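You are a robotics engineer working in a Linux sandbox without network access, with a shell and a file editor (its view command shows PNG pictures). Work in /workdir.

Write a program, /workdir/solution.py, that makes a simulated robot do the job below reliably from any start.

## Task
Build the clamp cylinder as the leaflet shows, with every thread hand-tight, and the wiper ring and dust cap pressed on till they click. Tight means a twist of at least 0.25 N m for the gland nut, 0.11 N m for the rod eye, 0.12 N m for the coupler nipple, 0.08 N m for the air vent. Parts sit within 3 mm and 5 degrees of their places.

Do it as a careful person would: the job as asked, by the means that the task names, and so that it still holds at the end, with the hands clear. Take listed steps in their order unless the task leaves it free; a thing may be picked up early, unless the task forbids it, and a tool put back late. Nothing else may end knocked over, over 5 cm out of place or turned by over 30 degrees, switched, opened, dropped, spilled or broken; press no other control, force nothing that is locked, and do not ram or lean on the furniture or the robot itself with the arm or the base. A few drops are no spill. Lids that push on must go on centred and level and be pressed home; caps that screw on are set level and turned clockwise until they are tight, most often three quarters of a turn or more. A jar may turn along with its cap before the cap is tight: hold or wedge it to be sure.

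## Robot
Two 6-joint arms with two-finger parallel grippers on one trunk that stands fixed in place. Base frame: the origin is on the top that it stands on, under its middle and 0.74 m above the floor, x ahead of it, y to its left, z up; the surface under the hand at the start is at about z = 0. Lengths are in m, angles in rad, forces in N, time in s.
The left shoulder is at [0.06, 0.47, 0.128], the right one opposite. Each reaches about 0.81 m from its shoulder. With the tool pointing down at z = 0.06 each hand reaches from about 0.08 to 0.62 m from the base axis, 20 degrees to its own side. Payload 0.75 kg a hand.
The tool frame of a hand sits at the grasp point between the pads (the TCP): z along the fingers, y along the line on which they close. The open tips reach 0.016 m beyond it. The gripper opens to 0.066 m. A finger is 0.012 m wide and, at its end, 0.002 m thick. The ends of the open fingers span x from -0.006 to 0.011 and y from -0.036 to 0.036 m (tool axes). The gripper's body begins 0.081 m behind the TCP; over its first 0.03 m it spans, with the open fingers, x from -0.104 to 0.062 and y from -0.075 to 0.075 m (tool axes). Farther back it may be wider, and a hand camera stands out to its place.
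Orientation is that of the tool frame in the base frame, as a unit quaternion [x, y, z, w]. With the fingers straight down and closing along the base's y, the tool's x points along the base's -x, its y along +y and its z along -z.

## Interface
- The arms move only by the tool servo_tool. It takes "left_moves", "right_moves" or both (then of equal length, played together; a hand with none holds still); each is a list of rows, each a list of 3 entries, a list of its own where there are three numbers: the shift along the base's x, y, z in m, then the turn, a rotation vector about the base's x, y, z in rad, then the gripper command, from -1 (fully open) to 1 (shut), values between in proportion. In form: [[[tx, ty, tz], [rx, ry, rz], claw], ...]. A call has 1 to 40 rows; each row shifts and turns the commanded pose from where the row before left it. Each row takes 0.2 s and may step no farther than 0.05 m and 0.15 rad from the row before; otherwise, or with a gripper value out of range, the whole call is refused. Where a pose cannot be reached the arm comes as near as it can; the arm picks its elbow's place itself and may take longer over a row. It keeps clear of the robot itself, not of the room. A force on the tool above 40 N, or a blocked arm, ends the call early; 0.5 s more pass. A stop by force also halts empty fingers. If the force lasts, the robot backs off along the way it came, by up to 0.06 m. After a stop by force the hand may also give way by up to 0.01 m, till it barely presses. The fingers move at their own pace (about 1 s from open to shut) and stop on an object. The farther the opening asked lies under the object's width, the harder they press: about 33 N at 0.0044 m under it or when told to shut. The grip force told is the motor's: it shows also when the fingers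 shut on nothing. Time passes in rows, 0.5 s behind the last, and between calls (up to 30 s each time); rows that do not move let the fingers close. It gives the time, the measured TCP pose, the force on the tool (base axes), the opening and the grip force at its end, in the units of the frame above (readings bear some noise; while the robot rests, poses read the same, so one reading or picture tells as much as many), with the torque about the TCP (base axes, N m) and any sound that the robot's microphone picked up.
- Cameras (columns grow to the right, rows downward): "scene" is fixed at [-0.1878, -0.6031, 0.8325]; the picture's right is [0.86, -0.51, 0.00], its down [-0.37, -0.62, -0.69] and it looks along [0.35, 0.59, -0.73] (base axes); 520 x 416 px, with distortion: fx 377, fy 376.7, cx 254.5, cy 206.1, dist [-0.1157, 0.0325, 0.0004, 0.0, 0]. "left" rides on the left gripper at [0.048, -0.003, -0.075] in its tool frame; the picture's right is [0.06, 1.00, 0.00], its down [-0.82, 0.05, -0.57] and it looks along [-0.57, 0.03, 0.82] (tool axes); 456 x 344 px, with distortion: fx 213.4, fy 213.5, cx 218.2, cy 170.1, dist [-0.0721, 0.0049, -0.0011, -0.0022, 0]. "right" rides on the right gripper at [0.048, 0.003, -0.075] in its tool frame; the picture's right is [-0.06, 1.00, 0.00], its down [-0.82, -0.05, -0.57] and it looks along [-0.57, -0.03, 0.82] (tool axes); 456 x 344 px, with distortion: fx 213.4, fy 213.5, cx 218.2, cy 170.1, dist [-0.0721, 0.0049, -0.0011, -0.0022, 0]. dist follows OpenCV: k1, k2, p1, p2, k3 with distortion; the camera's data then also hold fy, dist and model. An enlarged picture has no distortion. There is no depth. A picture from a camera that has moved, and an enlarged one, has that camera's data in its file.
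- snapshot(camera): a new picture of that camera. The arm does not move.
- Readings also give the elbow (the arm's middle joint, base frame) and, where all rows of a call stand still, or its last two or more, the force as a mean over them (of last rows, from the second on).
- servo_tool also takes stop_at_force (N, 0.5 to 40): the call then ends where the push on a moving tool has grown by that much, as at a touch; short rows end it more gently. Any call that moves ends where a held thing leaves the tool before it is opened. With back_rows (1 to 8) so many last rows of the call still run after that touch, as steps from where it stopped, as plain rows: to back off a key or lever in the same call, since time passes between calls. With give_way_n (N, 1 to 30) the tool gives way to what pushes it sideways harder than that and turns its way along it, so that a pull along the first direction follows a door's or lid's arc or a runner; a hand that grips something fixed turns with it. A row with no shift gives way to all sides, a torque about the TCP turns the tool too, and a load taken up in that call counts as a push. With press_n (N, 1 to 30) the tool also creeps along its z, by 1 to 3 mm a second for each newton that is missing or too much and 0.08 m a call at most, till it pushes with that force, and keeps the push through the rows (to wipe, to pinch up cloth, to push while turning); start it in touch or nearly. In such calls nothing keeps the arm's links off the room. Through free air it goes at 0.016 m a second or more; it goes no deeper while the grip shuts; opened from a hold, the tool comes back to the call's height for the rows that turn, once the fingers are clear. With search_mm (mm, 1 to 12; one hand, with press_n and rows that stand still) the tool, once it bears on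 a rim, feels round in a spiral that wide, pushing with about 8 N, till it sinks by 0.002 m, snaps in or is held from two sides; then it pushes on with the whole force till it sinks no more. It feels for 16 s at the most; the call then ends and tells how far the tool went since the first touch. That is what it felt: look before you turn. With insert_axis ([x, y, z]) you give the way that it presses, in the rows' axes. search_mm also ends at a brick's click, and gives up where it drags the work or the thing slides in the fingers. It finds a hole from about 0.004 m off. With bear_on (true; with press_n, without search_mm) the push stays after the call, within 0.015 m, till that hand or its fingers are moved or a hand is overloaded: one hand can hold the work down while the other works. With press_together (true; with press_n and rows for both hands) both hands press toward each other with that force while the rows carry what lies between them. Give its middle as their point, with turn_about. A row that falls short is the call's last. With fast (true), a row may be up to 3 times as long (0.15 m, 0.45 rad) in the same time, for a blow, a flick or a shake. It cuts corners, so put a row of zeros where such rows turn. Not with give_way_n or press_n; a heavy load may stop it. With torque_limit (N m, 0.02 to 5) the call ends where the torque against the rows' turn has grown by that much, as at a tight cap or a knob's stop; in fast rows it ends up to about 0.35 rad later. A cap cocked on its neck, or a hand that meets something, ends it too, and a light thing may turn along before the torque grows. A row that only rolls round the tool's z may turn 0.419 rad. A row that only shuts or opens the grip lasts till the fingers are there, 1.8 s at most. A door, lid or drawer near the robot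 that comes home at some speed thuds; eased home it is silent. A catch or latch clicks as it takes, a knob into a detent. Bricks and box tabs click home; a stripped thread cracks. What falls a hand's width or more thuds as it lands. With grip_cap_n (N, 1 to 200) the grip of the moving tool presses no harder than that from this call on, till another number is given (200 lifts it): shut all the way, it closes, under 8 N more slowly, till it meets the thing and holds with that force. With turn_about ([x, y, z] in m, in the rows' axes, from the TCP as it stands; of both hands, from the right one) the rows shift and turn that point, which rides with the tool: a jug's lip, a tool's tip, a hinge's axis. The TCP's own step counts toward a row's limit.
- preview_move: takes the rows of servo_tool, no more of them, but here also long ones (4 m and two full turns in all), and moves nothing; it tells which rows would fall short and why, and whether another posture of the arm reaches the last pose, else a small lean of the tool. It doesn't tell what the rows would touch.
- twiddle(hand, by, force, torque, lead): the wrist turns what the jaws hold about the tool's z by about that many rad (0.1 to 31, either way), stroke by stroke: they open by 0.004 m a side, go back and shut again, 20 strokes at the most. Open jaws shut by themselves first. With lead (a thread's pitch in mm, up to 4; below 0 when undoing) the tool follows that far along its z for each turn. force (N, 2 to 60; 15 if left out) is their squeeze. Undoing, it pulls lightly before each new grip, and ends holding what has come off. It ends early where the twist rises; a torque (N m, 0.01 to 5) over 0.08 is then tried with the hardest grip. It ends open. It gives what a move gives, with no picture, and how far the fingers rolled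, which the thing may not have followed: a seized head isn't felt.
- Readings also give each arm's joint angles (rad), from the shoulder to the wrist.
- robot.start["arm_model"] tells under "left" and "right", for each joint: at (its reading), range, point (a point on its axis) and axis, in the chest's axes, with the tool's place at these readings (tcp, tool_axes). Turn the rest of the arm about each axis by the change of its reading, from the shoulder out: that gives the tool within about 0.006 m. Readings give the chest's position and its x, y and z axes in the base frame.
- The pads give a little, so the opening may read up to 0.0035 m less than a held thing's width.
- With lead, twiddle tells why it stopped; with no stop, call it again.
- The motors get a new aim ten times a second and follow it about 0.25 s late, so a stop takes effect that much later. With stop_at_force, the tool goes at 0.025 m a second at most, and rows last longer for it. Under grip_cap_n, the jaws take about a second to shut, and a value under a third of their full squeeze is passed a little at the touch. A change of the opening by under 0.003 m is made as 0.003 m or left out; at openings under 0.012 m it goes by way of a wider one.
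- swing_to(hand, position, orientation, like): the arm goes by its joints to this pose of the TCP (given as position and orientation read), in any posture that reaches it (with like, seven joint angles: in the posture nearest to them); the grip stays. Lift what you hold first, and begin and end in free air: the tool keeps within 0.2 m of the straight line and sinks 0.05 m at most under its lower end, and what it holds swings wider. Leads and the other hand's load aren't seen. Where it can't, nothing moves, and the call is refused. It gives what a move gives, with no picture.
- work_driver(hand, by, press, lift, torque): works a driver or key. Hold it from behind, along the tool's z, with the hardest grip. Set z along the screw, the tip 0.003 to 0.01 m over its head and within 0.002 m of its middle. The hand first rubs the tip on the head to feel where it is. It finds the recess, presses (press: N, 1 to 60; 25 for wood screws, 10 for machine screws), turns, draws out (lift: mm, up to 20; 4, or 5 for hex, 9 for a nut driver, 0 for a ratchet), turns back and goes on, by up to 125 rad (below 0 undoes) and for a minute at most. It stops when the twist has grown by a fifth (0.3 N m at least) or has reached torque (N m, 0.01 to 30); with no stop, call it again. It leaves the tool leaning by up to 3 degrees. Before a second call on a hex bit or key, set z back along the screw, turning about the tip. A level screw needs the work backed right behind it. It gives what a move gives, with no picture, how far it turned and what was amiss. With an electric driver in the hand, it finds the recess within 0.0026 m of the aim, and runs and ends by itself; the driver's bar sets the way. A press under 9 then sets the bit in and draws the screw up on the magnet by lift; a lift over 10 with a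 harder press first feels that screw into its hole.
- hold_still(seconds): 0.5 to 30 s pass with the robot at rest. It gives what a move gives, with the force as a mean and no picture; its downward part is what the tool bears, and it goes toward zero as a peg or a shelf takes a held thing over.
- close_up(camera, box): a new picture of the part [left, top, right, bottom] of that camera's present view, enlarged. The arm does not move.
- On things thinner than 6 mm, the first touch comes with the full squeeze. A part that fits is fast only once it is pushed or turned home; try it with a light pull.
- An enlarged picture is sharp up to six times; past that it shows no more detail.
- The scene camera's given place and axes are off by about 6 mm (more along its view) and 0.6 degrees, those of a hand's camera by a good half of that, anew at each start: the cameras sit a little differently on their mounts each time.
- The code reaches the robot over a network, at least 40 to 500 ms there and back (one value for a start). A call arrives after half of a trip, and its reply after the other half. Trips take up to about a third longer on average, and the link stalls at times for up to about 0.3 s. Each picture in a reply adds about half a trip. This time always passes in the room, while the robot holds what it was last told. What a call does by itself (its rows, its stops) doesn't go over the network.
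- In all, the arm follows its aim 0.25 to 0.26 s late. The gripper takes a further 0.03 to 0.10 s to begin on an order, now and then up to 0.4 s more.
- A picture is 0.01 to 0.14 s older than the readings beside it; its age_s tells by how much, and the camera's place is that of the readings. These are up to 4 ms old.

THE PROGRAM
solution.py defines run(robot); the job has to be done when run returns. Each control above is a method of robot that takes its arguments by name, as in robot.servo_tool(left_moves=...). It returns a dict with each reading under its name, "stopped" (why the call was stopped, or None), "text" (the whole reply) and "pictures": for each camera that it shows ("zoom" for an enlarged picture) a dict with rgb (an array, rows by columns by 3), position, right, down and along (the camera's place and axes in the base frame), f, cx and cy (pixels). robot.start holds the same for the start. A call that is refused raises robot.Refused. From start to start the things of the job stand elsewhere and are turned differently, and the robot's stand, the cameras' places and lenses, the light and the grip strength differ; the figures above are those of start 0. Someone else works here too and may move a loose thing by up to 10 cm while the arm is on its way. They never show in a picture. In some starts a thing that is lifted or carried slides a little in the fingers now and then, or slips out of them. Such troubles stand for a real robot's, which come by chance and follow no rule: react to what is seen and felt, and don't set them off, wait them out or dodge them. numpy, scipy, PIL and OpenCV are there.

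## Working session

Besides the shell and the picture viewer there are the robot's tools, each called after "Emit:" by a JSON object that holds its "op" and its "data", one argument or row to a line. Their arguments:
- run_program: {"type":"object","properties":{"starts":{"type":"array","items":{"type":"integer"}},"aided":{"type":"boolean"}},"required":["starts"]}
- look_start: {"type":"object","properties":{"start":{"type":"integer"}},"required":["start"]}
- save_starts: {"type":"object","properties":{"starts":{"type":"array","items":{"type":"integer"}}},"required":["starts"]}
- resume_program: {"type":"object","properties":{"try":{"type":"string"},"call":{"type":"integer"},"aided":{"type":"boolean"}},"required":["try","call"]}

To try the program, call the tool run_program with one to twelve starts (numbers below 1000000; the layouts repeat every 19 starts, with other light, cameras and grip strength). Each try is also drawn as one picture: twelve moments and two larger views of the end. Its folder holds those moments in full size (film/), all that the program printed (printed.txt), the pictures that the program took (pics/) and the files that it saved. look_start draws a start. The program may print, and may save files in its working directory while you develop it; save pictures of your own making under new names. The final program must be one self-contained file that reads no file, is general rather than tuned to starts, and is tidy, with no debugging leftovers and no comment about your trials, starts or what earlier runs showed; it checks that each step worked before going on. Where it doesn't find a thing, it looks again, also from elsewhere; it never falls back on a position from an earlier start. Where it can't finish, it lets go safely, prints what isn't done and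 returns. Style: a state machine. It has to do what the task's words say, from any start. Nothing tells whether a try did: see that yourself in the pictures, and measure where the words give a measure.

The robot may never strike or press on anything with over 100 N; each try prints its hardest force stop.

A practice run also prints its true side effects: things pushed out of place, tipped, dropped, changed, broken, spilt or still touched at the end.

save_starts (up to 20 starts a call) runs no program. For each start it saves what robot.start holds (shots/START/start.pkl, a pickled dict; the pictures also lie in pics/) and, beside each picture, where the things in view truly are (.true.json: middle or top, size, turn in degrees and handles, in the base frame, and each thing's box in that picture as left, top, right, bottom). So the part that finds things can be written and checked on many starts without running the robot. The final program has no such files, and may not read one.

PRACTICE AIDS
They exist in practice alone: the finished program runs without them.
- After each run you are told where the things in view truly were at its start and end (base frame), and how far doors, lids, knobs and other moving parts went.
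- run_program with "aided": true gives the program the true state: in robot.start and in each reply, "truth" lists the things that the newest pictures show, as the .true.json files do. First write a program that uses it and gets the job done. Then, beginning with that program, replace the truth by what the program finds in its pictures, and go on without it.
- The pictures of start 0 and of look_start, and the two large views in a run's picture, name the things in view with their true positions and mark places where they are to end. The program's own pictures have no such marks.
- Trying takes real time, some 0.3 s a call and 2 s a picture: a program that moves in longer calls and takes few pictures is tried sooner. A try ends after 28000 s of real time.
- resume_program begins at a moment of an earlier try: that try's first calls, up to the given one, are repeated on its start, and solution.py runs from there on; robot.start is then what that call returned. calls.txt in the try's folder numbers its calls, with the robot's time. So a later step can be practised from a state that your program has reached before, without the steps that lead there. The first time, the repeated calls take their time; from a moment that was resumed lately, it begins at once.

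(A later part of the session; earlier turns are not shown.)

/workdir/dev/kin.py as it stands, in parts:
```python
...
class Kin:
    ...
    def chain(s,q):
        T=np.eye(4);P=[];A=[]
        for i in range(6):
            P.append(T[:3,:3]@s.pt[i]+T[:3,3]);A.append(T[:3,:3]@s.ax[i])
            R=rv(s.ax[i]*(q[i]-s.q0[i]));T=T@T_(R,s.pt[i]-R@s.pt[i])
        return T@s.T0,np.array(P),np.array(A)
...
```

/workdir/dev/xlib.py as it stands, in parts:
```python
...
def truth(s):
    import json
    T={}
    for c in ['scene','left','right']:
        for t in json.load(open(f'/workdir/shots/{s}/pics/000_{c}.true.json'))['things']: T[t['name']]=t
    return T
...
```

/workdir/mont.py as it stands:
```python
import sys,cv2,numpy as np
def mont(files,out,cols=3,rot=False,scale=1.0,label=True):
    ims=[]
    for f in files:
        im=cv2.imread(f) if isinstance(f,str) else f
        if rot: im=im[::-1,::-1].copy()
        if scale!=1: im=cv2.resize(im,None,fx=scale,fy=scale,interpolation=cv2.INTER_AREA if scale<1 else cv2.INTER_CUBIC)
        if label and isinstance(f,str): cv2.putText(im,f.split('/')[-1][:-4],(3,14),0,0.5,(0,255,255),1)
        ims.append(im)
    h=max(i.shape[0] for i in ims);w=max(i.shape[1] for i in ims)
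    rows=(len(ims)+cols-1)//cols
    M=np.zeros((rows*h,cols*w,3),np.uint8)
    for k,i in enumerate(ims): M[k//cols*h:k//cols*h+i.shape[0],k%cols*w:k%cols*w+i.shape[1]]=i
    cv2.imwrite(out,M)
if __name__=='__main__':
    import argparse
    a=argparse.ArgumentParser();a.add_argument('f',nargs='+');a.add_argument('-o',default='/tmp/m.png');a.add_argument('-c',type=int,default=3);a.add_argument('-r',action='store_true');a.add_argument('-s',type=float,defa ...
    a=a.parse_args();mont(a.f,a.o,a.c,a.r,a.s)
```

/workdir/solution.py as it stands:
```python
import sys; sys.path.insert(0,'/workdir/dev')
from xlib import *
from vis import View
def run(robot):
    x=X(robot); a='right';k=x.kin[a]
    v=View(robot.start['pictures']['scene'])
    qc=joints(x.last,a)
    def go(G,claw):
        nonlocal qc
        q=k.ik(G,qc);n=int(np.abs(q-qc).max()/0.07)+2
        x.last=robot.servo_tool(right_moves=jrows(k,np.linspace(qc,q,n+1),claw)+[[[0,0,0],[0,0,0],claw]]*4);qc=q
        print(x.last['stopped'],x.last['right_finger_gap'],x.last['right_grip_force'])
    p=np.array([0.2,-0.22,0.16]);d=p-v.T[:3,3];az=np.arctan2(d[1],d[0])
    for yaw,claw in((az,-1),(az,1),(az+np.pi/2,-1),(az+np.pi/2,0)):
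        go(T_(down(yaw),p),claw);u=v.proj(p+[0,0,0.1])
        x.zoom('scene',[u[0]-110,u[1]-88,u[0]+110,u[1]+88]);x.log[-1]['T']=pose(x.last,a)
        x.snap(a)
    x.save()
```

```bash
cd /workdir && cat dev/kin.py dev/xlib.py dev/vis.py dev/shapes.py
```

```text
import numpy as np
from scipy.spatial.transform import Rotation as Rot
np.set_printoptions(precision=4,suppress=True,linewidth=200)
J=[0,1,3,4,5,6]
def T_(R,p):
    T=np.eye(4);T[:3,:3]=R;T[:3,3]=p;return T
def rv(v): return Rot.from_rotvec(v).as_matrix()
def logR(R): return Rot.from_matrix(R).as_rotvec()
class Kin:
    def __init__(s,start,side):
        m=start['arm_model'][side]
        s.q0=np.array(m['at'])[J]; s.range=np.array(m['range'])[J]
        c=np.array(start['chest position'])
        s.pt=np.array(m['point'])[J]+c; s.ax=np.array(m['axis'])[J]; s.ax/=np.linalg.norm(s.ax,axis=1)[:,None]
        s.T0=T_(Rot.from_matrix(np.array(m['tool_axes']).T).as_matrix(),np.array(m['tcp'])+c)
    def chain(s,q):
        T=np.eye(4);P=[];A=[]
        for i in range(6):
            P.append(T[:3,:3]@s.pt[i]+T[:3,3]);A.append(T[:3,:3]@s.ax[i])
            R=rv(s.ax[i]*(q[i]-s.q0[i]));T=T@T_(R,s.pt[i]-R@s.pt[i])
        return T@s.T0,np.array(P),np.array(A)
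    def fk(s,q): return s.chain(q)[0]
    def jac(s,q):
        T,P,A=s.chain(q)
        return T,np.vstack([np.cross(A,T[:3,3]-P).T,A.T])
    def ik(s,G,q):
        q=q.copy()
        for i in range(60):
            T,Jm=s.jac(q);e=np.r_[G[:3,3]-T[:3,3],logR(G[:3,:3]@T[:3,:3].T)]
            if np.abs(e).max()<1e-6:break
            d=np.linalg.solve(Jm.T@Jm+1e-6*np.eye(6),Jm.T@e);q+=d*min(1,0.3/np.abs(d).max())
        return q
def pose(r,side): return T_(Rot.from_quat(r[side+'_orientation']).as_matrix(),r[side+'_position'])
def joints(r,side): return np.array(r[side+'_joint angles'])[J]
import sys,pickle,time
from kin import *
def down(yaw=0,tilt=0,roll=0):
    """tool down; yaw = direction camera looks (tool -x); tilt>0 swings fingers toward that direction"""
    return rv([0,0,yaw])@rv([0,-tilt,0])@rv([roll,0,0])@np.diag([-1.,1,-1])
class X:
    def __init__(s,robot,start=None):
        s.r=robot; s.last=robot.start
        st=start or robot.start
        if 'arm_model' not in st: st=pickle.load(open('/workdir/shots/0/start.pkl','rb'))
        s.kin={a:Kin(st,a) for a in('left','right')}
        s.cmd={a:pose(s.last,a) for a in s.kin}
        s.claw={a:(-1 if s.last[a+'_finger_gap']>0.06 else 1) for a in s.kin}
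        s.log=[]
    def rows(s,a,G,v=0.03,w=0.12):
        C=s.cmd[a];d=G[:3,3]-C[:3,3];r=logR(G[:3,:3]@C[:3,:3].T)
        n=max(1,int(np.ceil(max(np.linalg.norm(d)/v,np.linalg.norm(r)/w))))
        return [[list(d/n),list(r/n),s.claw[a]]]*n
    def go(s,a,G,v=0.03,w=0.12,still=1,**k):
        rows=s.rows(a,G,v,w)+[[[0,0,0],[0,0,0],s.claw[a]]]*still
        for i in range(0,len(rows),40): s.last=s.r.servo_tool(**{a+'_moves':rows[i:i+40]},**k)
        s.cmd[a]=G.copy()
        if s.last['stopped']: print('STOP',s.last['stopped'])
        s.rec('go',a); return s.last
    def rec(s,kind,a,pic=None,**k):
        s.log.append(dict(kind=kind,side=a,cmd=s.cmd[a].copy() if a in s.cmd else None,r={k:v for k,v in s.last.items() if k not in('pictures','text')},pic=pic,**k))
    def snap(s,a,**k):
        r=s.r.snapshot(camera=a);p=r['pictures'][a];s.rec('snap',a,p,**k);return p
    def zoom(s,a,box,**k):
        r=s.r.close_up(camera=a,box=[int(b) for b in box]);p=r['pictures']['zoom'];s.rec('zoom',a,p,**k);return p
    def save(s): pickle.dump(s.log,open('log.pkl','wb'))
CAM={'left':np.array([0.0488,-0.0025,-0.0745]),'right':np.array([0.047,0.0027,-0.0748])}
def camT(a):
    g=1 if a=='left' else -1
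    r=np.array([0.06*g,0.998,0]);al=np.array([-0.5741,0.034*g,0.818])
    return T_(Rot.from_matrix(np.array([r,np.cross(al,r),al]).T).as_matrix(),CAM[a])
def pix(T,a,P):
    c=np.linalg.inv(T@camT(a))@np.r_[P,1];u=c[:2]/c[2];r2=u@u
    return u*(1-0.0721*r2+0.0049*r2*r2)*213.4+[218.2,170.1],c[2]
def zbox(u,half):
    half=max(half,29);hw=half*456/344
    x=np.clip(u[0],hw,456-hw);y=np.clip(u[1],half,344-half)
    return [round(x-hw),round(y-half),round(x+hw),round(y+half)]
def ok(k,G,q):
    q2=k.ik(G,q)
    return None if (np.abs(k.fk(q2)-G).max()>1e-4 or (q2<k.range[:,0]+.08).any() or (q2>k.range[:,1]-.08).any() or q2[4]<0.2 or q2[2]<0.25) else q2
def truth(s):
    import json
    T={}
    for c in ['scene','left','right']:
        for t in json.load(open(f'/workdir/shots/{s}/pics/000_{c}.true.json'))['things']: T[t['name']]=t
    return T
def jrows(k,qs,claw):
    F=[k.fk(q) for q in qs]
    return [[list(b[:3,3]-a[:3,3]),list(logR(b[:3,:3]@a[:3,:3].T)),claw] for a,b in zip(F[:-1],F[1:])]
def qfine(k,r,a):
    q=joints(r,a);T,Jm=k.jac(q);G=pose(r,a);e=np.r_[G[:3,3]-T[:3,3],logR(G[:3,:3]@T[:3,:3].T)]
    W=np.r_[np.ones(3)/5e-5,np.ones(3)/6e-4]
    return q+np.linalg.lstsq(np.vstack([Jm*W[:,None],np.eye(6)/3e-4]),np.r_[e*W,np.zeros(6)],rcond=None)[0]
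import cv2, json
from kin import *
from scipy.optimize import least_squares
from scipy.ndimage import map_coordinates
def inv(T): return T_(T[:3,:3].T,-T[:3,:3].T@T[:3,3])
def ap(T,P): return P@T[:3,:3].T+T[:3,3]
def expT(x): return T_(rv(x[3:]),x[:3])
class View:
    def __init__(s,p):
        im=np.asarray(p['rgb']); s.f=p['f']; s.c=np.array([p['cx'],p['cy']],float)
        if 'dist' in p:
            K=np.array([[p['f'],0,p['cx']],[0,p['fy'],p['cy']],[0,0,1]]);K2=K.copy();K2[1,1]=p['f']
            m=cv2.initUndistortRectifyMap(K,np.array(p['dist'],float),None,K2,im.shape[1::-1],cv2.CV_32FC1)
            im=cv2.remap(im,*m,cv2.INTER_CUBIC,borderMode=cv2.BORDER_REPLICATE)
        s.rgb=im; s.T=T_(Rot.from_matrix(np.array([p['right'],p['down'],p['along']]).T).as_matrix(),p['position'])
        s.g=cv2.GaussianBlur(np.sqrt(im.astype(np.float32)/255),(0,0),0.8)
        s.h,s.w=im.shape[:2]; s.mask=None
    def px(s,Pc): return Pc[...,:2]/Pc[...,2:]*s.f+s.c
    def proj(s,P): return s.px(ap(inv(s.T),np.asarray(P,float)))
    def back(s,uv,z):
        uv=np.asarray(uv,float);d=np.concatenate([(uv-s.c)/s.f,np.ones(uv.shape[:-1]+(1,))],-1)@s.T[:3,:3].T
        return s.T[:3,3]+d*((z-s.T[2,3])/d[...,2:])
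def loadpic(f):
    p=json.load(open(f[:-4]+'.json'));p['rgb']=cv2.imread(f)[:,:,::-1].copy();return p
class Lathe:
    """outer: [(r,z)..] rising; bore: [(r,z)..] rising"""
    def __init__(s,outer,bore=(),at=(0,0),n=36,ms=None):
        s.o=np.array(outer,float)*1e-3;s.b=np.array(bore,float).reshape(-1,2)*1e-3;s.at=np.array([*at,0.])*1e-3;s.n=n
        s.ms=ms if ms is not None else np.round(np.diff(s.o.reshape(-1,2)[:,1])/0.003+0.13).astype(int)
    def inside(s,P):
        r=np.hypot(P[...,0]-s.at[0],P[...,1]-s.at[1]);z=P[...,2]
        return r<np.interp(z,s.o[:,1],s.o[:,0],-1,-1)-1e-4 if len(s.o) else np.zeros(r.shape,bool)
    def hollow(s,P):
        if not len(s.b): return np.zeros(P.shape[:-1],bool)
        r=np.hypot(P[...,0]-s.at[0],P[...,1]-s.at[1])
        return r<np.interp(P[...,2],s.b[:,1],s.b[:,0],-1,-1)+1e-4
    def edges(s,eye):
        a=np.arange(s.n)*2*np.pi/s.n;u=np.c_[np.cos(a),np.sin(a),0*a];t=np.c_[-u[:,1],u[:,0],0*a]
        P=[];D=[]
        for r,z in np.vstack([s.o.reshape(-1,2),s.b]): P.append(s.at+r*u+[0,0,z]);D.append(t)
        e=eye-s.at;d=np.hypot(e[0],e[1]);b=np.arctan2(e[1],e[0])
        for j,((r0,z0),(r1,z1)) in enumerate(zip(s.o[:-1],s.o[1:])):
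            m=s.ms[j]
            if m<1: continue
            c=np.clip((r0+(r1-r0)/(z1-z0)*(e[2]-z0))/d,-1,1);k=(np.arange(m)[:,None]+.5)/m
            for sg in(-1,1):
                w=np.array([np.cos(b+sg*np.arccos(c)),np.sin(b+sg*np.arccos(c)),0]);A=s.at+r0*w+[0,0,z0];B=s.at+r1*w+[0,0,z1]
                P.append(A+k*(B-A));D.append(np.tile((B-A)/np.linalg.norm(B-A),(m,1)))
        return np.vstack(P),np.vstack(D)
class Prism:
    def __init__(s,poly,z0,z1,m=8,mv=3):
        s.p=np.array(poly,float)*1e-3;s.z=(z0*1e-3,z1*1e-3);s.m=m;s.mv=mv
        e=np.roll(s.p,-1,0)-s.p;s.N=np.c_[e[:,1],-e[:,0]]/np.linalg.norm(e,axis=1)[:,None];s.d=(s.N*s.p).sum(1)
    def inside(s,P): return ((P[...,:2]@s.N.T-s.d).max(-1)<-1e-4)&(P[...,2]>s.z[0]-1e-4)&(P[...,2]<s.z[1]-1e-4)
    def hollow(s,P): return np.zeros(P.shape[:-1],bool)
    def edges(s,eye):
        P=[];D=[]
        for a,b in zip(s.p,np.roll(s.p,-1,0)):
            for A,B,m in((np.r_[a,s.z[0]],np.r_[b,s.z[0]],s.m),(np.r_[a,s.z[1]],np.r_[b,s.z[1]],s.m),(np.r_[a,s.z[0]],np.r_[a,s.z[1]],s.mv)):
                P.append(A+(np.arange(m)[:,None]+.5)/m*(B-A));D.append(np.tile((B-A)/np.linalg.norm(B-A),(m,1)))
        return np.vstack(P),np.vstack(D)
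def box(x0,x1,hy,z0,z1,**k): return Prism([(x0,-hy),(x1,-hy),(x1,hy),(x0,hy)],z0,z1,**k)
def ngon(n,af,z0,z1,ph=0,**k):
    a=ph+(np.arange(n)+.5)*2*np.pi/n;return Prism(np.c_[np.cos(a),np.sin(a)]*af/2/np.cos(np.pi/n),z0,z1,**k)
STEPS=np.r_[np.arange(0.0006,0.004,0.0006),np.arange(0.004,0.13,0.0015)]
def edges(shape,eye):
    E=[p.edges(eye) for p in shape];return np.vstack([e[0] for e in E]),np.vstack([e[1] for e in E])
def visible(shape,P,eye):
    d=eye-P;d/=np.linalg.norm(d,axis=1)[:,None];Q=P[:,None]+d[:,None]*STEPS[:,None]
    ins=np.zeros(Q.shape[:2],bool);hol=ins.copy()
    for p in shape: ins|=p.inside(Q);hol|=p.hollow(Q)
    return ~(ins&~hol).any(1)
def samples(v,shape,M):
    """M: object in camera"""
    eye=inv(M)[:3,3];P,D=edges(shape,eye);Pc=ap(M,P)
    uv=v.px(Pc);t=v.px(ap(M,P+D*1e-4))-uv;n=np.c_[-t[:,1],t[:,0]]/(np.linalg.norm(t,axis=1)[:,None]+1e-12)
    ok=(Pc[:,2]>0.02)&(uv[:,0]>4)&(uv[:,1]>4)&(uv[:,0]<v.w-5)&(uv[:,1]<v.h-5)
    if v.mask is not None: ok[ok]&=~v.mask[uv[ok,1].astype(int),uv[ok,0].astype(int)]
    ok[ok]=visible(shape,P[ok],eye)
    return np.nonzero(ok)[0],P[ok],uv[ok],n[ok]
def search(v,uv,n,reach):
    """best edge along each normal: offset, strength"""
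    m=int(np.ceil(reach*2))+3;k=np.arange(-m,m+1)*0.5
    t=np.c_[n[:,1],-n[:,0]];prof=0
    for o in(-1.5,0,1.5):
        Q=(uv[:,None]+n[:,None]*k[:,None]+t[:,None]*o).astype(np.float32)
        prof=prof+cv2.remap(v.g,Q[...,0],Q[...,1],cv2.INTER_LINEAR,borderMode=cv2.BORDER_REPLICATE)/3
    g=np.linalg.norm(prof[:,2:]-prof[:,:-2],axis=2);k=k[1:-1]
    pk=(g[:,1:-1]>=g[:,2:])&(g[:,1:-1]>g[:,:-2])
    sc=pk*np.minimum(g[:,1:-1],0.06)*np.exp(-0.5*(k[1:-1]/(0.6*reach))**2)
    i=sc.argmax(1)+1;r=np.arange(len(g));a,b,c=g[r,i-1],g[r,i],g[r,i+1]
    off=k[i]+0.25*(a-c)/np.minimum(a-2*b+c,-1e-9)
    w=np.clip((b-0.008)/0.03,0,1)*(sc.max(1)>0)
    return np.where(w>0,off,0),w
def draw(v,items,sc=2,im=None):
    if im is None: im=cv2.resize(v.rgb[:,:,::-1].copy(),None,fx=sc,fy=sc,interpolation=cv2.INTER_CUBIC)
    for shape,M in items:
        for u in samples(v,shape,M)[2]: cv2.circle(im,tuple(np.round(((u+.5)*sc-.5)*16).astype(int)),14,(0,255,0),-1,cv2.LINE_AA,4)
    return im
def place(x,y,yaw=0,z=0): return T_(rv([0,0,yaw]),[x,y,z])
def shift_search(v,uv,n,reach,step=1.0):
    gx=cv2.Sobel(v.g,cv2.CV_32F,1,0)/8;gy=cv2.Sobel(v.g,cv2.CV_32F,0,1)/8
    k=np.arange(-reach,reach+.1,step);S=np.stack(np.meshgrid(k,k),-1).reshape(-1,2)
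    Q=(S[:,None]+uv).astype(np.float32)
    a=cv2.remap(gx,Q[...,0],Q[...,1],cv2.INTER_LINEAR);b=cv2.remap(gy,Q[...,0],Q[...,1],cv2.INTER_LINEAR)
    n=n.astype(np.float32)
    on=np.linalg.norm(a*n[:,:1]+b*n[:,1:],axis=2);off=np.linalg.norm(a*n[:,1:]-b*n[:,:1],axis=2)
    sc=(np.minimum(on,0.04)-np.minimum(off,0.04)).mean(1)
    return S[sc.argmax()],sc.max()
def fit_cam(v,items,reaches=(6,4,3,2,1.5,1.5),prior=(0.01,0.1)):
    T0=v.T.copy()
    for reach in reaches:
        P=[];U=[];N=[]
        for shape,W in items:
            _,p,uv,n=samples(v,shape,inv(v.T)@W);P.append(ap(W,p));U.append(uv);N.append(n)
        P=np.vstack(P);U=np.vstack(U);N=np.vstack(N)
        off,w=search(v,U,N,reach);G=U+N*off[:,None];Tc=v.T.copy()
        def res(x):
            T=Tc@expT(x);D=inv(T0)@T
            return np.r_[w*((v.px(ap(inv(T),P))-G)*N).sum(1),D[:3,3]/prior[0]*.3,logR(D[:3,:3])/prior[1]*.3]
        r=least_squares(res,np.zeros(6),loss='cauchy',f_scale=reach/5);v.T=Tc@expT(r.x)
    e=r.fun[:-6][w>0.5]
    return np.median(np.abs(e)),len(e),len(w)
from vis import *
def disc(r,z,at,n=10): return Lathe([(r,z)],at=at,n=n)
BODY=[box(-61.8,94.9,37.8,1.2,11,m=14,mv=1),box(57,91,17,12,54,m=6),box(-72,-20,12,67.1,88,m=7,mv=2),Lathe([(25.9,22),(25.9,96.5),(23.4,96.5),(23.4,111.9)],[(20.5,96.5),(21,111.9)],ms=[12,0,3],n=28),
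 Lathe([],[(7.5,42),(7.5,54)],at=(74,0),n=16),Lathe([],[(5.9,76),(5.9,88)],at=(-60,0),n=16)]+[disc(5.4,12.05,(x,y),12) for x in(-50,82) for y in(-27,27)]
NUT=[Lathe([(29,0),(29,28.4),(27,32.9),(12.2,32.9),(12.2,39)],[(9.6,30),(9.6,39)],ms=[8,0,0,2],n=28)]
WIPER=[Lathe([(17.4,0.3),(17.4,11.8)],[(13,0),(13,7),(9.4,7),(9.4,11.8)],n=24)]
ROD=[Lathe([(19.5,0.5),(19.5,14),(9,14),(9,141),(6.5,144),(6,144),(6,156.5),(4,159)],n=14,ms=[3,0,22,1,0,3,0])]
TUBE=[Lathe([(13,1),(13,29)],[(9.5,1),(9.5,29)],n=20)]
BUSH=[Lathe([(19.6,.5),(19.6,14),(23,14),(23,21.6)],[(9.55,.5),(9.55,21.6)],n=24)]
SEAL=[Lathe([(15,0),(15,8)],[(9.5,0),(9.5,8)],n=24)]
SPRING=[Lathe([(17.7,1),(17.7,52)],[(14.3,1),(14.3,52)],n=24)]
CAP=[Lathe([(11.5,0),(11.5,21),(10,22.6)],n=24)]
def tubeY(x): return x
NIPPLE=[Lathe([(5,0),(6.5,1.5),(6.5,10)],n=16,ms=[0,3]),ngon(6,22,10.3,20.7,m=3,mv=3),Lathe([(7.6,21),(7.6,37),(5,40)],n=16,ms=[5,1])]
VENT=[Lathe([(3.5,0),(4.8,1.5),(4.8,9)],n=16,ms=[0,3]),ngon(6,17,9.3,18.7,m=3,mv=3),Lathe([(7,19),(5.5,30)],n=16,ms=[4])]
HOLDER=[box(-55,55,26,0,20,m=10),Lathe([],[(7,8),(7,20)],at=(-26,0),n=16),Lathe([],[(5.5,8),(5.5,20)],at=(26,0),n=16)]
```

View /workdir/start0/pics/000_scene.png

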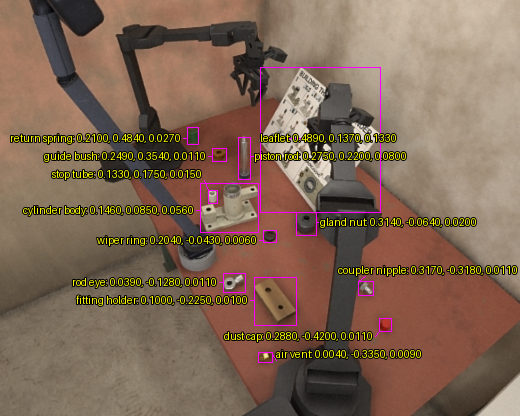

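```bash
cd /workdir && ls runs/007_start0/pics | head -50; ls runs/006_start0 runs/004_start0/pics runs/005_start0/pics runs/002_start1/pics runs/003_start1/pics| head -100; python3 -c "
import sys; sys.path.insert(0,'dev')
from xlib import *
for k,t in truth(0).items(): print(k,{a:b for a,b in t.items() if a!='name'})
"
```

```text
000_left.json
000_left.png
000_right.json
000_right.png
000_scene.json
000_scene.png
003_right.json
003_right.png
004_zoom.json
004_zoom.png
007_right.json
007_right.png
008_zoom.json
008_zoom.png
010_right.json
010_right.png
011_zoom.json
011_zoom.png
013_right.json
013_right.png
014_zoom.json
014_zoom.png
017_right.json
017_right.png
018_zoom.json
018_zoom.png
020_right.json
020_right.png
021_zoom.json
021_zoom.png
023_right.json
023_right.png
024_zoom.json
024_zoom.png
027_right.json
027_right.png
028_zoom.json
028_zoom.png
030_right.json
030_right.png
031_zoom.json
031_zoom.png
033_right.json
033_right.png
034_zoom.json
034_zoom.png
037_right.json
037_right.png
038_zoom.json
038_zoom.png
runs/002_start1/pics:
000_left.json
000_left.png
000_right.json
000_right.png
000_scene.json
000_scene.png

runs/003_start1/pics:
000_left.json
000_left.png
000_right.json
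000_right.png
000_scene.json
000_scene.png
001_zoom.json
001_zoom.png
002_zoom.json
002_zoom.png
003_zoom.json
003_zoom.png
004_zoom.json
004_zoom.png
005_zoom.json
005_zoom.png
006_zoom.json
006_zoom.png
007_zoom.json
007_zoom.png
008_zoom.json
008_zoom.png
009_zoom.json
009_zoom.png
010_zoom.json
010_zoom.png
011_zoom.json
011_zoom.png

runs/004_start0/pics:
000_left.json
000_left.png
000_right.json
000_right.png
000_scene.json
000_scene.png
001_zoom.json
001_zoom.png
002_zoom.json
002_zoom.png
003_zoom.json
003_zoom.png
004_zoom.json
004_zoom.png
006_zoom.json
006_zoom.png
007_zoom.json
007_zoom.png
008_zoom.json
008_zoom.png
009_zoom.json
009_zoom.png
010_zoom.json
010_zoom.png
011_zoom.json
011_zoom.png
012_zoom.json
012_zoom.png
013_zoom.json
013_zoom.png
014_zoom.json
014_zoom.png

runs/005_start0/pics:
000_left.json
000_left.png
000_right.json
000_right.png
000_scene.json
000_scene.png

runs/006_start0:
calls.txt
film
film.png
log.pkl
pics
printed.txt
solution.py
cylinder body {'centre': [0.146, 0.085, 0.056], 'size': [0.167, 0.076, 0.112], 'yaw': 169.0, 'tilt': 0, 'foot_top_z': [0.0, 0.112]}
piston rod {'centre': [0.275, 0.22, 0.08], 'size': [0.039, 0.039, 0.159], 'yaw': 23.0, 'tilt': 0, 'foot_top_z': [0.0, 0.159], 'box': [432, -18, 462, 22]}
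stop tube {'centre': [0.133, 0.175, 0.015], 'size': [0.026, 0.026, 0.03], 'yaw': 11.0, 'tilt': 0, 'foot_top_z': [0.0, 0.03]}
return spring {'centre': [0.21, 0.484, 0.027], 'size': [0.036, 0.036, 0.053], 'yaw': 54.0, 'tilt': 0, 'foot_top_z': [0.0, 0.053]}
guide bush {'centre': [0.249, 0.354, 0.011], 'size': [0.046, 0.046, 0.022], 'yaw': -60.0, 'tilt': 0, 'foot_top_z': [0.0, 0.022]}
coupler nipple {'centre': [0.317, -0.318, 0.011], 'size': [0.025, 0.022, 0.04], 'yaw': 7.0, 'tilt': 90, 'foot_top_z': [0.0, 0.022], 'box': [23, 63, 54, 85]}
air vent {'centre': [0.004, -0.335, 0.009], 'size': [0.02, 0.017, 0.03], 'yaw': -106.0, 'tilt': 90, 'foot_top_z': [0.0, 0.017]}
dust cap {'centre': [0.288, -0.42, 0.011], 'size': [0.023, 0.023, 0.022], 'yaw': 97.0, 'tilt': 0, 'foot_top_z': [0.0, 0.023], 'box': [-37, 54, -16, 76]}
gland nut {'centre': [0.314, -0.064, 0.02], 'size': [0.058, 0.058, 0.039], 'yaw': 106.0, 'tilt': 0, 'foot_top_z': [0.0, 0.039], 'box': [200, 19, 250, 76]}
wiper ring {'centre': [0.204, -0.043, 0.006], 'size': [0.035, 0.035, 0.012], 'yaw': 122.0, 'tilt': 0, 'foot_top_z': [0.0, 0.012]}
rod eye {'centre': [0.039, -0.128, 0.011], 'size': [0.034, 0.024, 0.052], 'yaw': -89.0, 'tilt': 97, 'foot_top_z': [-0.004, 0.026]}
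leaflet {'centre': [0.489, 0.137, 0.133], 'size': [0.42, 0.193, 0.265], 'yaw': -97.0, 'tilt': 0, 'foot_top_z': [0.0, 0.265], 'box': [224, 90, 470, 374]}
fitting holder {'centre': [0.1, -0.225, 0.01], 'size': [0.11, 0.052, 0.02], 'yaw': -90.0, 'tilt': 0, 'foot_top_z': [0.0, 0.02]}
```

```bash
cd /workdir && python3 mont.py runs/007_start0/pics/0*zoom.png -c 4 -s 0.75 -o /tmp/z.png; ls /tmp/*.png | head -40; ls runs/004_start0/pics | tail -5; cat runs/009_start1/calls.txt
```

```text
/tmp/a.png
/tmp/b.png
/tmp/z.png
012_zoom.png
013_zoom.json
013_zoom.png
014_zoom.json
014_zoom.png
1 5.5 s servo_tool
2 5.9 s close_up
3 6.4 s snapshot
4 9.4 s servo_tool
5 9.7 s close_up
6 10.2 s snapshot
7 16.9 s servo_tool
8 17.3 s close_up
9 17.8 s snapshot
10 20.4 s servo_tool
11 20.8 s close_up
12 21.3 s snapshot
```

View /tmp/z.png

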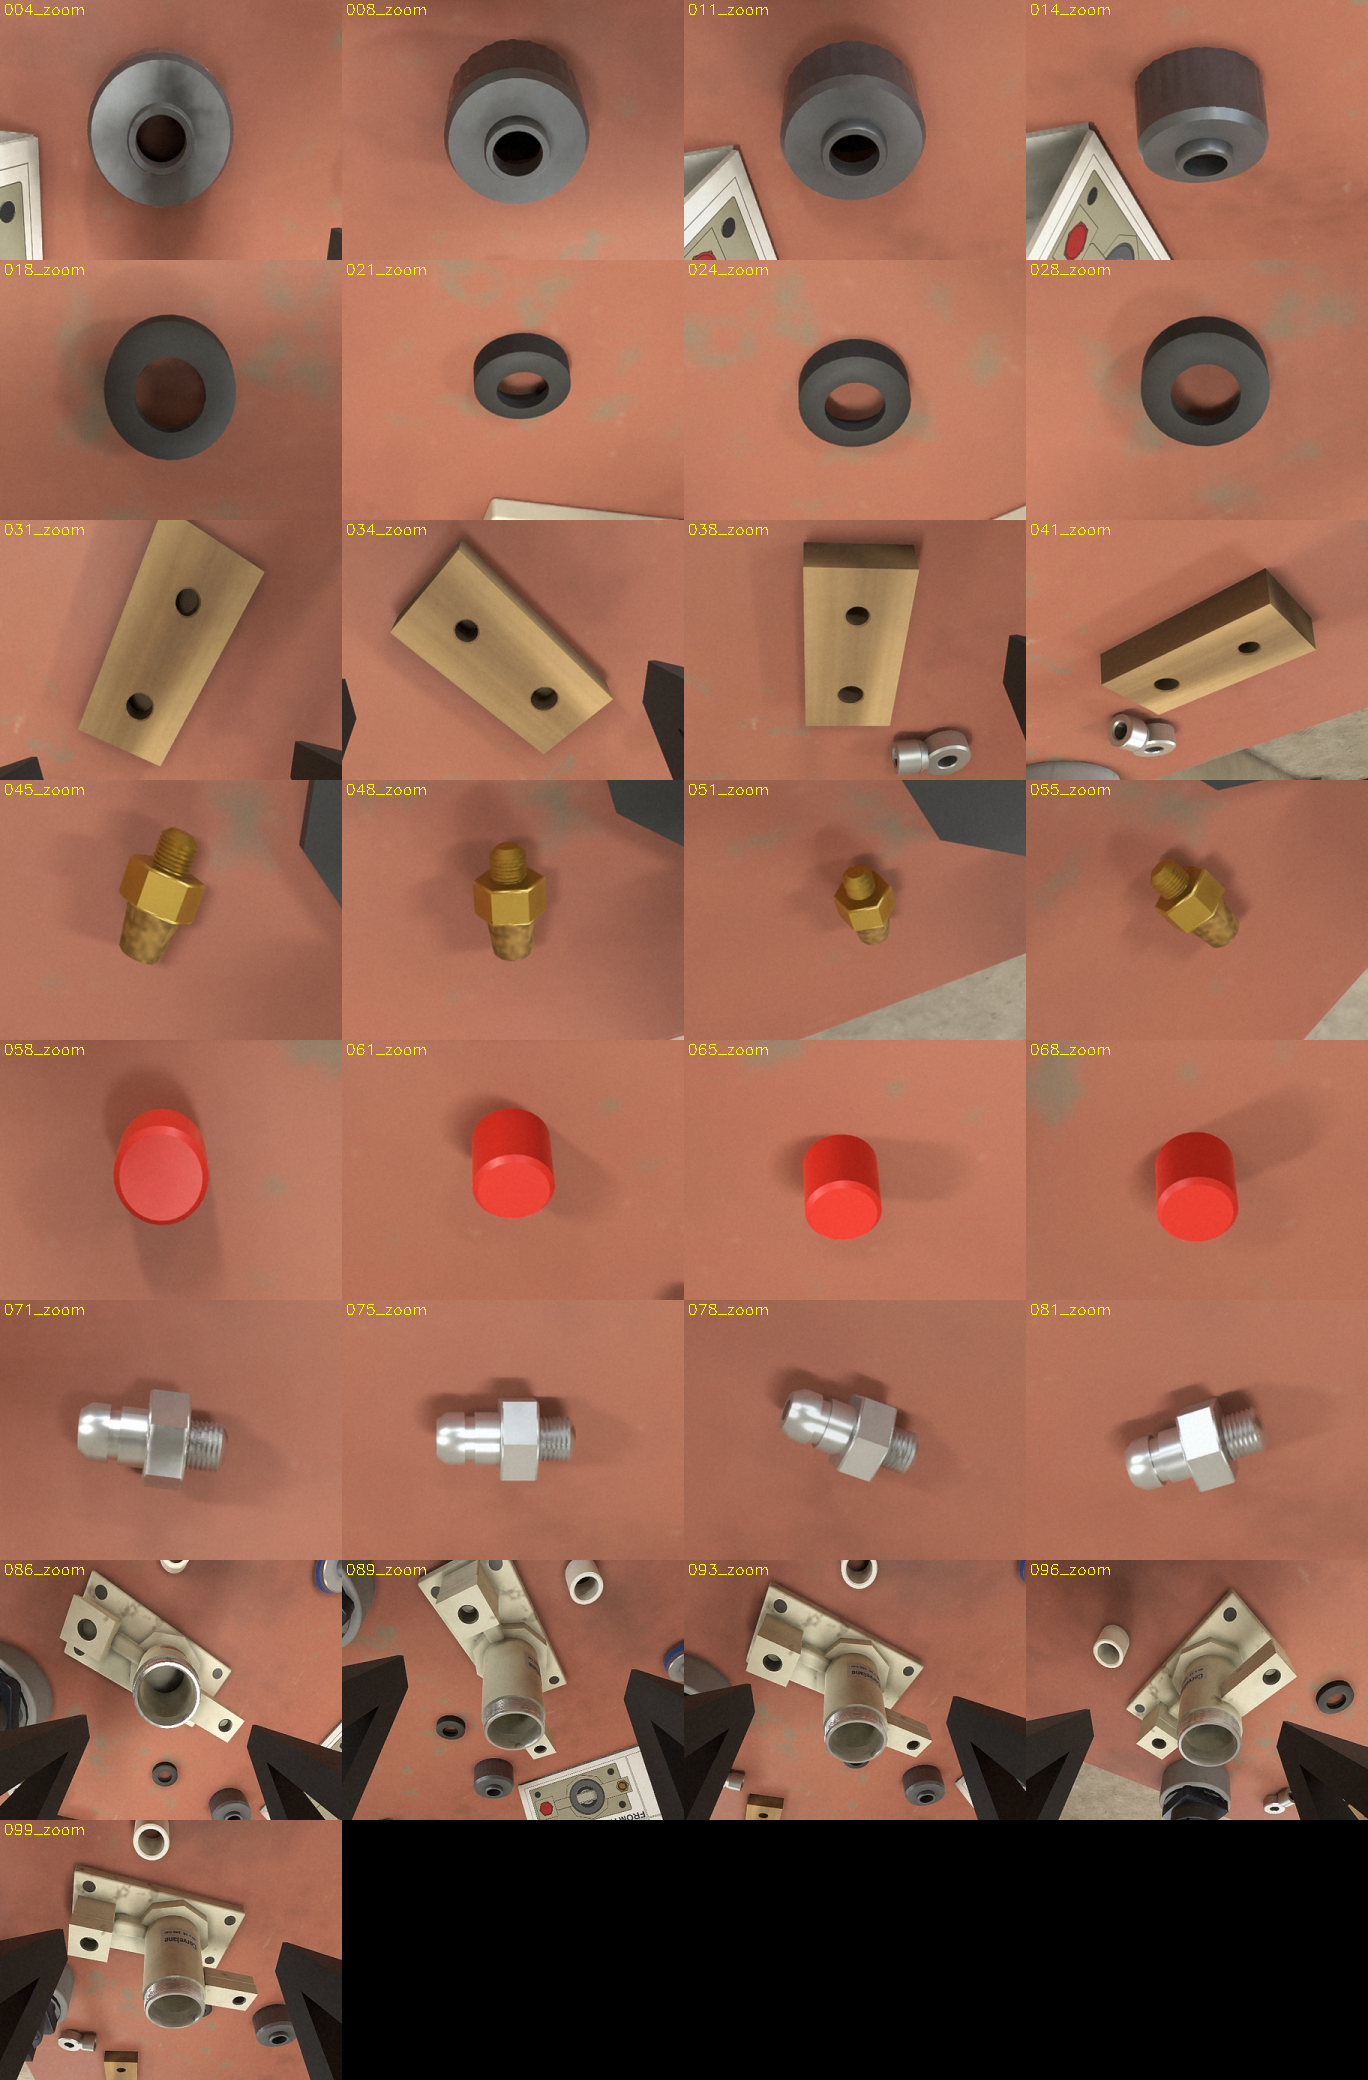

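```bash
cd /workdir && python3 mont.py runs/009_start1/pics/0*zoom.png runs/009_start1/pics/00[3-9]_right.png runs/009_start1/pics/01*_right.png -c 4 -s 0.9 -o /tmp/z.png
```

```text
(no output)
```

View /tmp/z.png

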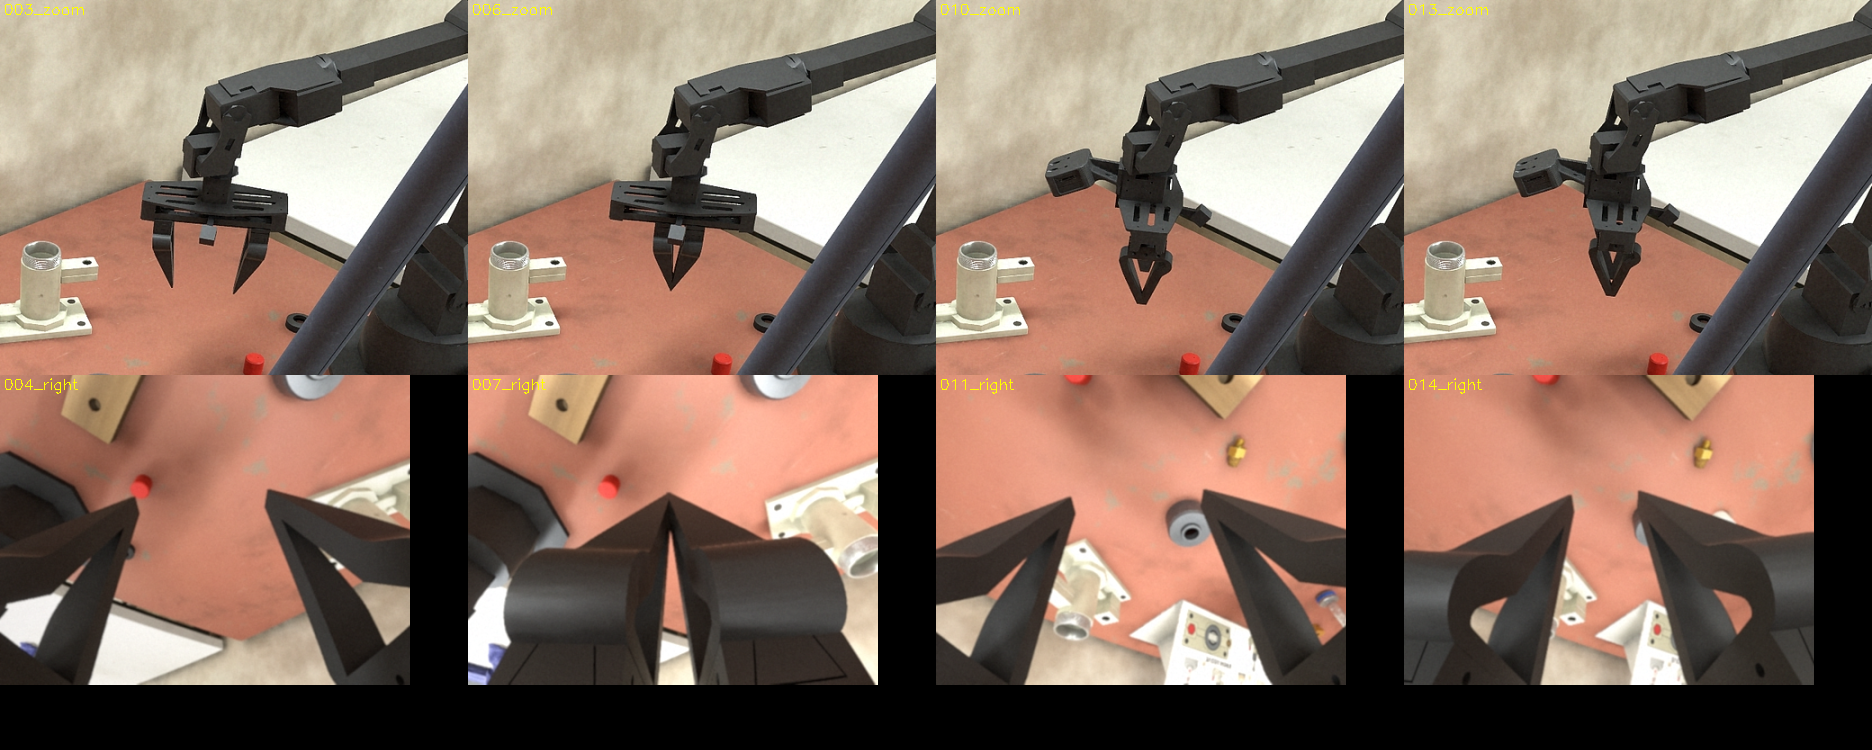

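```bash
cd /workdir && python3 -c "
import sys,pickle; sys.path.insert(0,'dev')
from xlib import *
for s in (0,5,11):
  st=pickle.load(open(f'shots/{s}/start.pkl','rb'))
  if s==0: print([k for k in st]); print(st['arm_model']['left']); print(st['text'][:600])
  for a in ('left','right'):
    k=Kin(st,a); T,P,A=k.chain(np.zeros(6)); print(s,a,np.round(P,4).tolist(),np.round(A,3).tolist(),np.round(T[:3],4).tolist(),st[a+'_position'])
print(k.range)
"; cat runs/008_start0/solution.py
```

```text
['stopped', 'text', 'time', 'left_position', 'left_orientation', 'left_ft_force', 'left_ft_torque', 'left_finger_gap', 'left_grip_force', 'left_joint angles', 'left_elbow', 'right_position', 'right_orientation', 'right_ft_force', 'right_ft_torque', 'right_finger_gap', 'right_grip_force', 'right_joint angles', 'right_elbow', 'chest position', 'chest axes', 'pictures', 'arm_model']
{'at': [0.6545, -0.08273, 0.0, 1.56312, 0.00384, 1.68023, 0.6524], 'range': [[-3.05433, 3.05433], [-1.81514, 1.22173], [0.0, 0.0], [0.03491, 3.10669], [-3.05433, 3.05433], [-1.8326, 2.19911], [-3.05433, 3.05433]], 'point': [[0.06, 0.47, -0.048], [0.06, 0.47, 0.0], [0.06, 0.47, 0.0], [0.0874, 0.449, 0.3039], [0.2454, 0.3277, 0.322], [0.3244, 0.2671, 0.331], [0.3226, 0.268, 0.2263]], 'axis': [[0.0, 0.0, -1.0], [0.6088, 0.7933, 0.0], [0.0, 0.0, 0.0], [0.6088, 0.7933, 0.0], [-0.7901, 0.6063, -0.0903], [0.6091, 0.7931, -0.0038], [0.0174, -0.0085, 0.9998]], 'slides': [False, False, False, False, False, False, False], 'tcp': [0.321, 0.2688, 0.1313], 'tool_axes': [[-0.9999, 0.0016, 0.0166], [0.0017, 1.0, 0.0085], [-0.0166, 0.0085, -0.9998]]}
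time: 0.0
left_position: [0.3209, 0.2686, 0.2593]
left_orientation: [0.001, 1.0, 0.004, -0.008]
left_ft_force: [-0.1, 0.2, 0.3]
left_ft_torque: [0.03, 0.02, 0.01]
left_finger_gap: 0.066
left_grip_force: 0.1
left_joint angles: [0.654, -0.082, 0.0, 1.564, 0.003, 1.681, 0.653]
left_elbow: [0.087, 0.4491, 0.432]
right_position: [0.3428, -0.0749, 0.2301]
right_orientation: [-0.004, 1.0, -0.01, -0.008]
right_ft_force: [-0.1, 0.4, 0.4]
right_ft_torque: [0.0, -0.02, 0.0]
right_finger_gap: 0.066
right_grip_force: 0.0
right_joint angles: [0.949, 0.513, 0.0, 0.824, 0.002, 1.831, 0.939]
right_elbow: [0.17
0 left [[0.06, 0.47, 0.08], [0.06, 0.47, 0.128], [0.1195, 0.47, 0.428], [0.1195, 0.47, 0.628], [0.1195, 0.47, 0.728], [0.1195, 0.47, 0.8327]] [[0.0, 0.0, -1.0], [0.0, 1.0, 0.0], [0.0, 1.0, -0.0], [0.0, -0.0, -1.0], [0.0, 1.0, 0.0], [0.0, 0.0, -1.0]] [[1.0, 0.0009, -0.0009, 0.1194], [-0.0009, 1.0, -0.0001, 0.47], [0.0009, 0.0001, 1.0, 0.9277]] [0.3209, 0.2686, 0.2593]
0 right [[0.06, -0.47, 0.08], [0.06, -0.47, 0.128], [0.1195, -0.47, 0.4281], [0.1196, -0.47, 0.628], [0.1196, -0.47, 0.7281], [0.1197, -0.47, 0.8328]] [[0.0, 0.0, 1.0], [-0.0, 1.0, 0.0], [-0.0, 1.0, 0.0], [0.0, -0.0, 1.0], [-0.0, 1.0, -0.0], [-0.0, 0.0, 1.0]] [[1.0, -0.0009, -0.0008, 0.1196], [0.0009, 1.0, 0.0, -0.47], [0.0008, -0.0, 1.0, 0.9277]] [0.3428, -0.0749, 0.2301]
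5 left [[0.06, 0.47, 0.08], [0.06, 0.47, 0.128], [0.1196, 0.47, 0.4281], [0.1196, 0.47, 0.628], [0.1196, 0.4701, 0.728], [0.1196, 0.47, 0.8327]] [[0.0, 0.0, -1.0], [-0.0, 1.0, 0.0], [-0.0, 1.0, -0.0], [-0.0, -0.0, -1.0], [0.0, 1.0, -0.0], [-0.0, -0.0, -1.0]] [[1.0, 0.0009, -0.0007, 0.1195], [-0.0009, 1.0, 0.0001, 0.47], [0.0007, -0.0001, 1.0, 0.9278]] [0.3327, 0.1196, 0.2306]
5 right [[0.06, -0.47, 0.08], [0.06, -0.47, 0.128], [0.1196, -0.47, 0.428], [0.1195, -0.47, 0.628], [0.1195, -0.47, 0.7281], [0.1195, -0.47, 0.8329]] [[0.0, 0.0, 1.0], [-0.0, 1.0, 0.0], [-0.0, 1.0, -0.0], [-0.0, -0.0, 1.0], [0.0, 1.0, 0.0], [-0.0, 0.0, 1.0]] [[1.0, -0.0008, -0.0008, 0.1194], [0.0008, 1.0, 0.0001, -0.47], [0.0008, -0.0001, 1.0, 0.9278]] [0.3166, -0.1547, 0.2575]
11 left [[0.06, 0.47, 0.08], [0.06, 0.47, 0.128], [0.1195, 0.47, 0.4281], [0.1196, 0.47, 0.6281], [0.1196, 0.47, 0.7281], [0.1196, 0.47, 0.8328]] [[0.0, 0.0, -1.0], [-0.0, 1.0, 0.0], [-0.0, 1.0, 0.0], [0.0, 0.0, -1.0], [-0.0, 1.0, 0.0], [-0.0, 0.0, -1.0]] [[1.0, 0.0008, -0.0007, 0.1196], [-0.0008, 1.0, 0.0, 0.47], [0.0007, -0.0, 1.0, 0.9277]] [0.394, 0.4695, 0.2013]
11 right [[0.06, -0.47, 0.08], [0.06, -0.47, 0.128], [0.1196, -0.47, 0.428], [0.1196, -0.47, 0.6279], [0.1196, -0.47, 0.728], [0.1196, -0.47, 0.8328]] [[0.0, 0.0, 1.0], [0.0, 1.0, 0.0], [0.0, 1.0, 0.0], [0.0, -0.0, 1.0], [-0.0, 1.0, 0.0], [0.0, -0.0, 1.0]] [[1.0, -0.0009, -0.0007, 0.1196], [0.0009, 1.0, -0.0001, -0.47], [0.0007, 0.0001, 1.0, 0.9278]] [0.2819, -0.3099, 0.3184]
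[[-3.0543  3.0543]
 [-1.8151  1.2217]
 [ 0.0349  3.1067]
 [-3.0543  3.0543]
 [-1.8326  2.1991]
 [-3.0543  3.0543]]
import sys; sys.path.insert(0,'/workdir/dev')
from xlib import *
np.set_printoptions(precision=1)
def run(robot):
    x=X(robot); A=('left','right'); t0=time.time()
    qc={a:joints(x.last,a) for a in A}
    def mv(Q,n,still=0,tag=''):
        rows={a+'_moves':jrows(x.kin[a],np.linspace(qc[a],Q[a],n+1),-1)+[[[0,0,0],[0,0,0],-1]]*still for a in A}
        r=robot.servo_tool(**rows);qc.update(Q)
        if r['stopped'] or 'short' in r['text']: print(r['text'])
        x.log.append((tag,dict(qc),{a:qfine(x.kin[a],r,a) for a in A},r))
    for P in ({'left':[0.25,0.25,0.22],'right':[0.25,-0.25,0.22]},{'left':[0.22,0.3,0.25],'right':[0.2,-0.02,0.21]}):
        Q={a:x.kin[a].ik(T_(down(0),P[a]),qc[a]) for a in A}
        mv(Q,14,tag='go');mv(Q,1,2,tag='still')
        for d in [1]*7+[-1]*14+[1]*10: mv({a:qc[a]+d*0.004 for a in A},1,tag='tri')
        for d in [0.1,-0.1,-0.1,0.1,0.03,-0.03]:
            mv({a:qc[a]+d*np.array([1,-.5,1,1,1,1]) for a in A},3,tag='big');mv(dict(qc),1,tag='still')
    x.save();print(t0,time.time())
```

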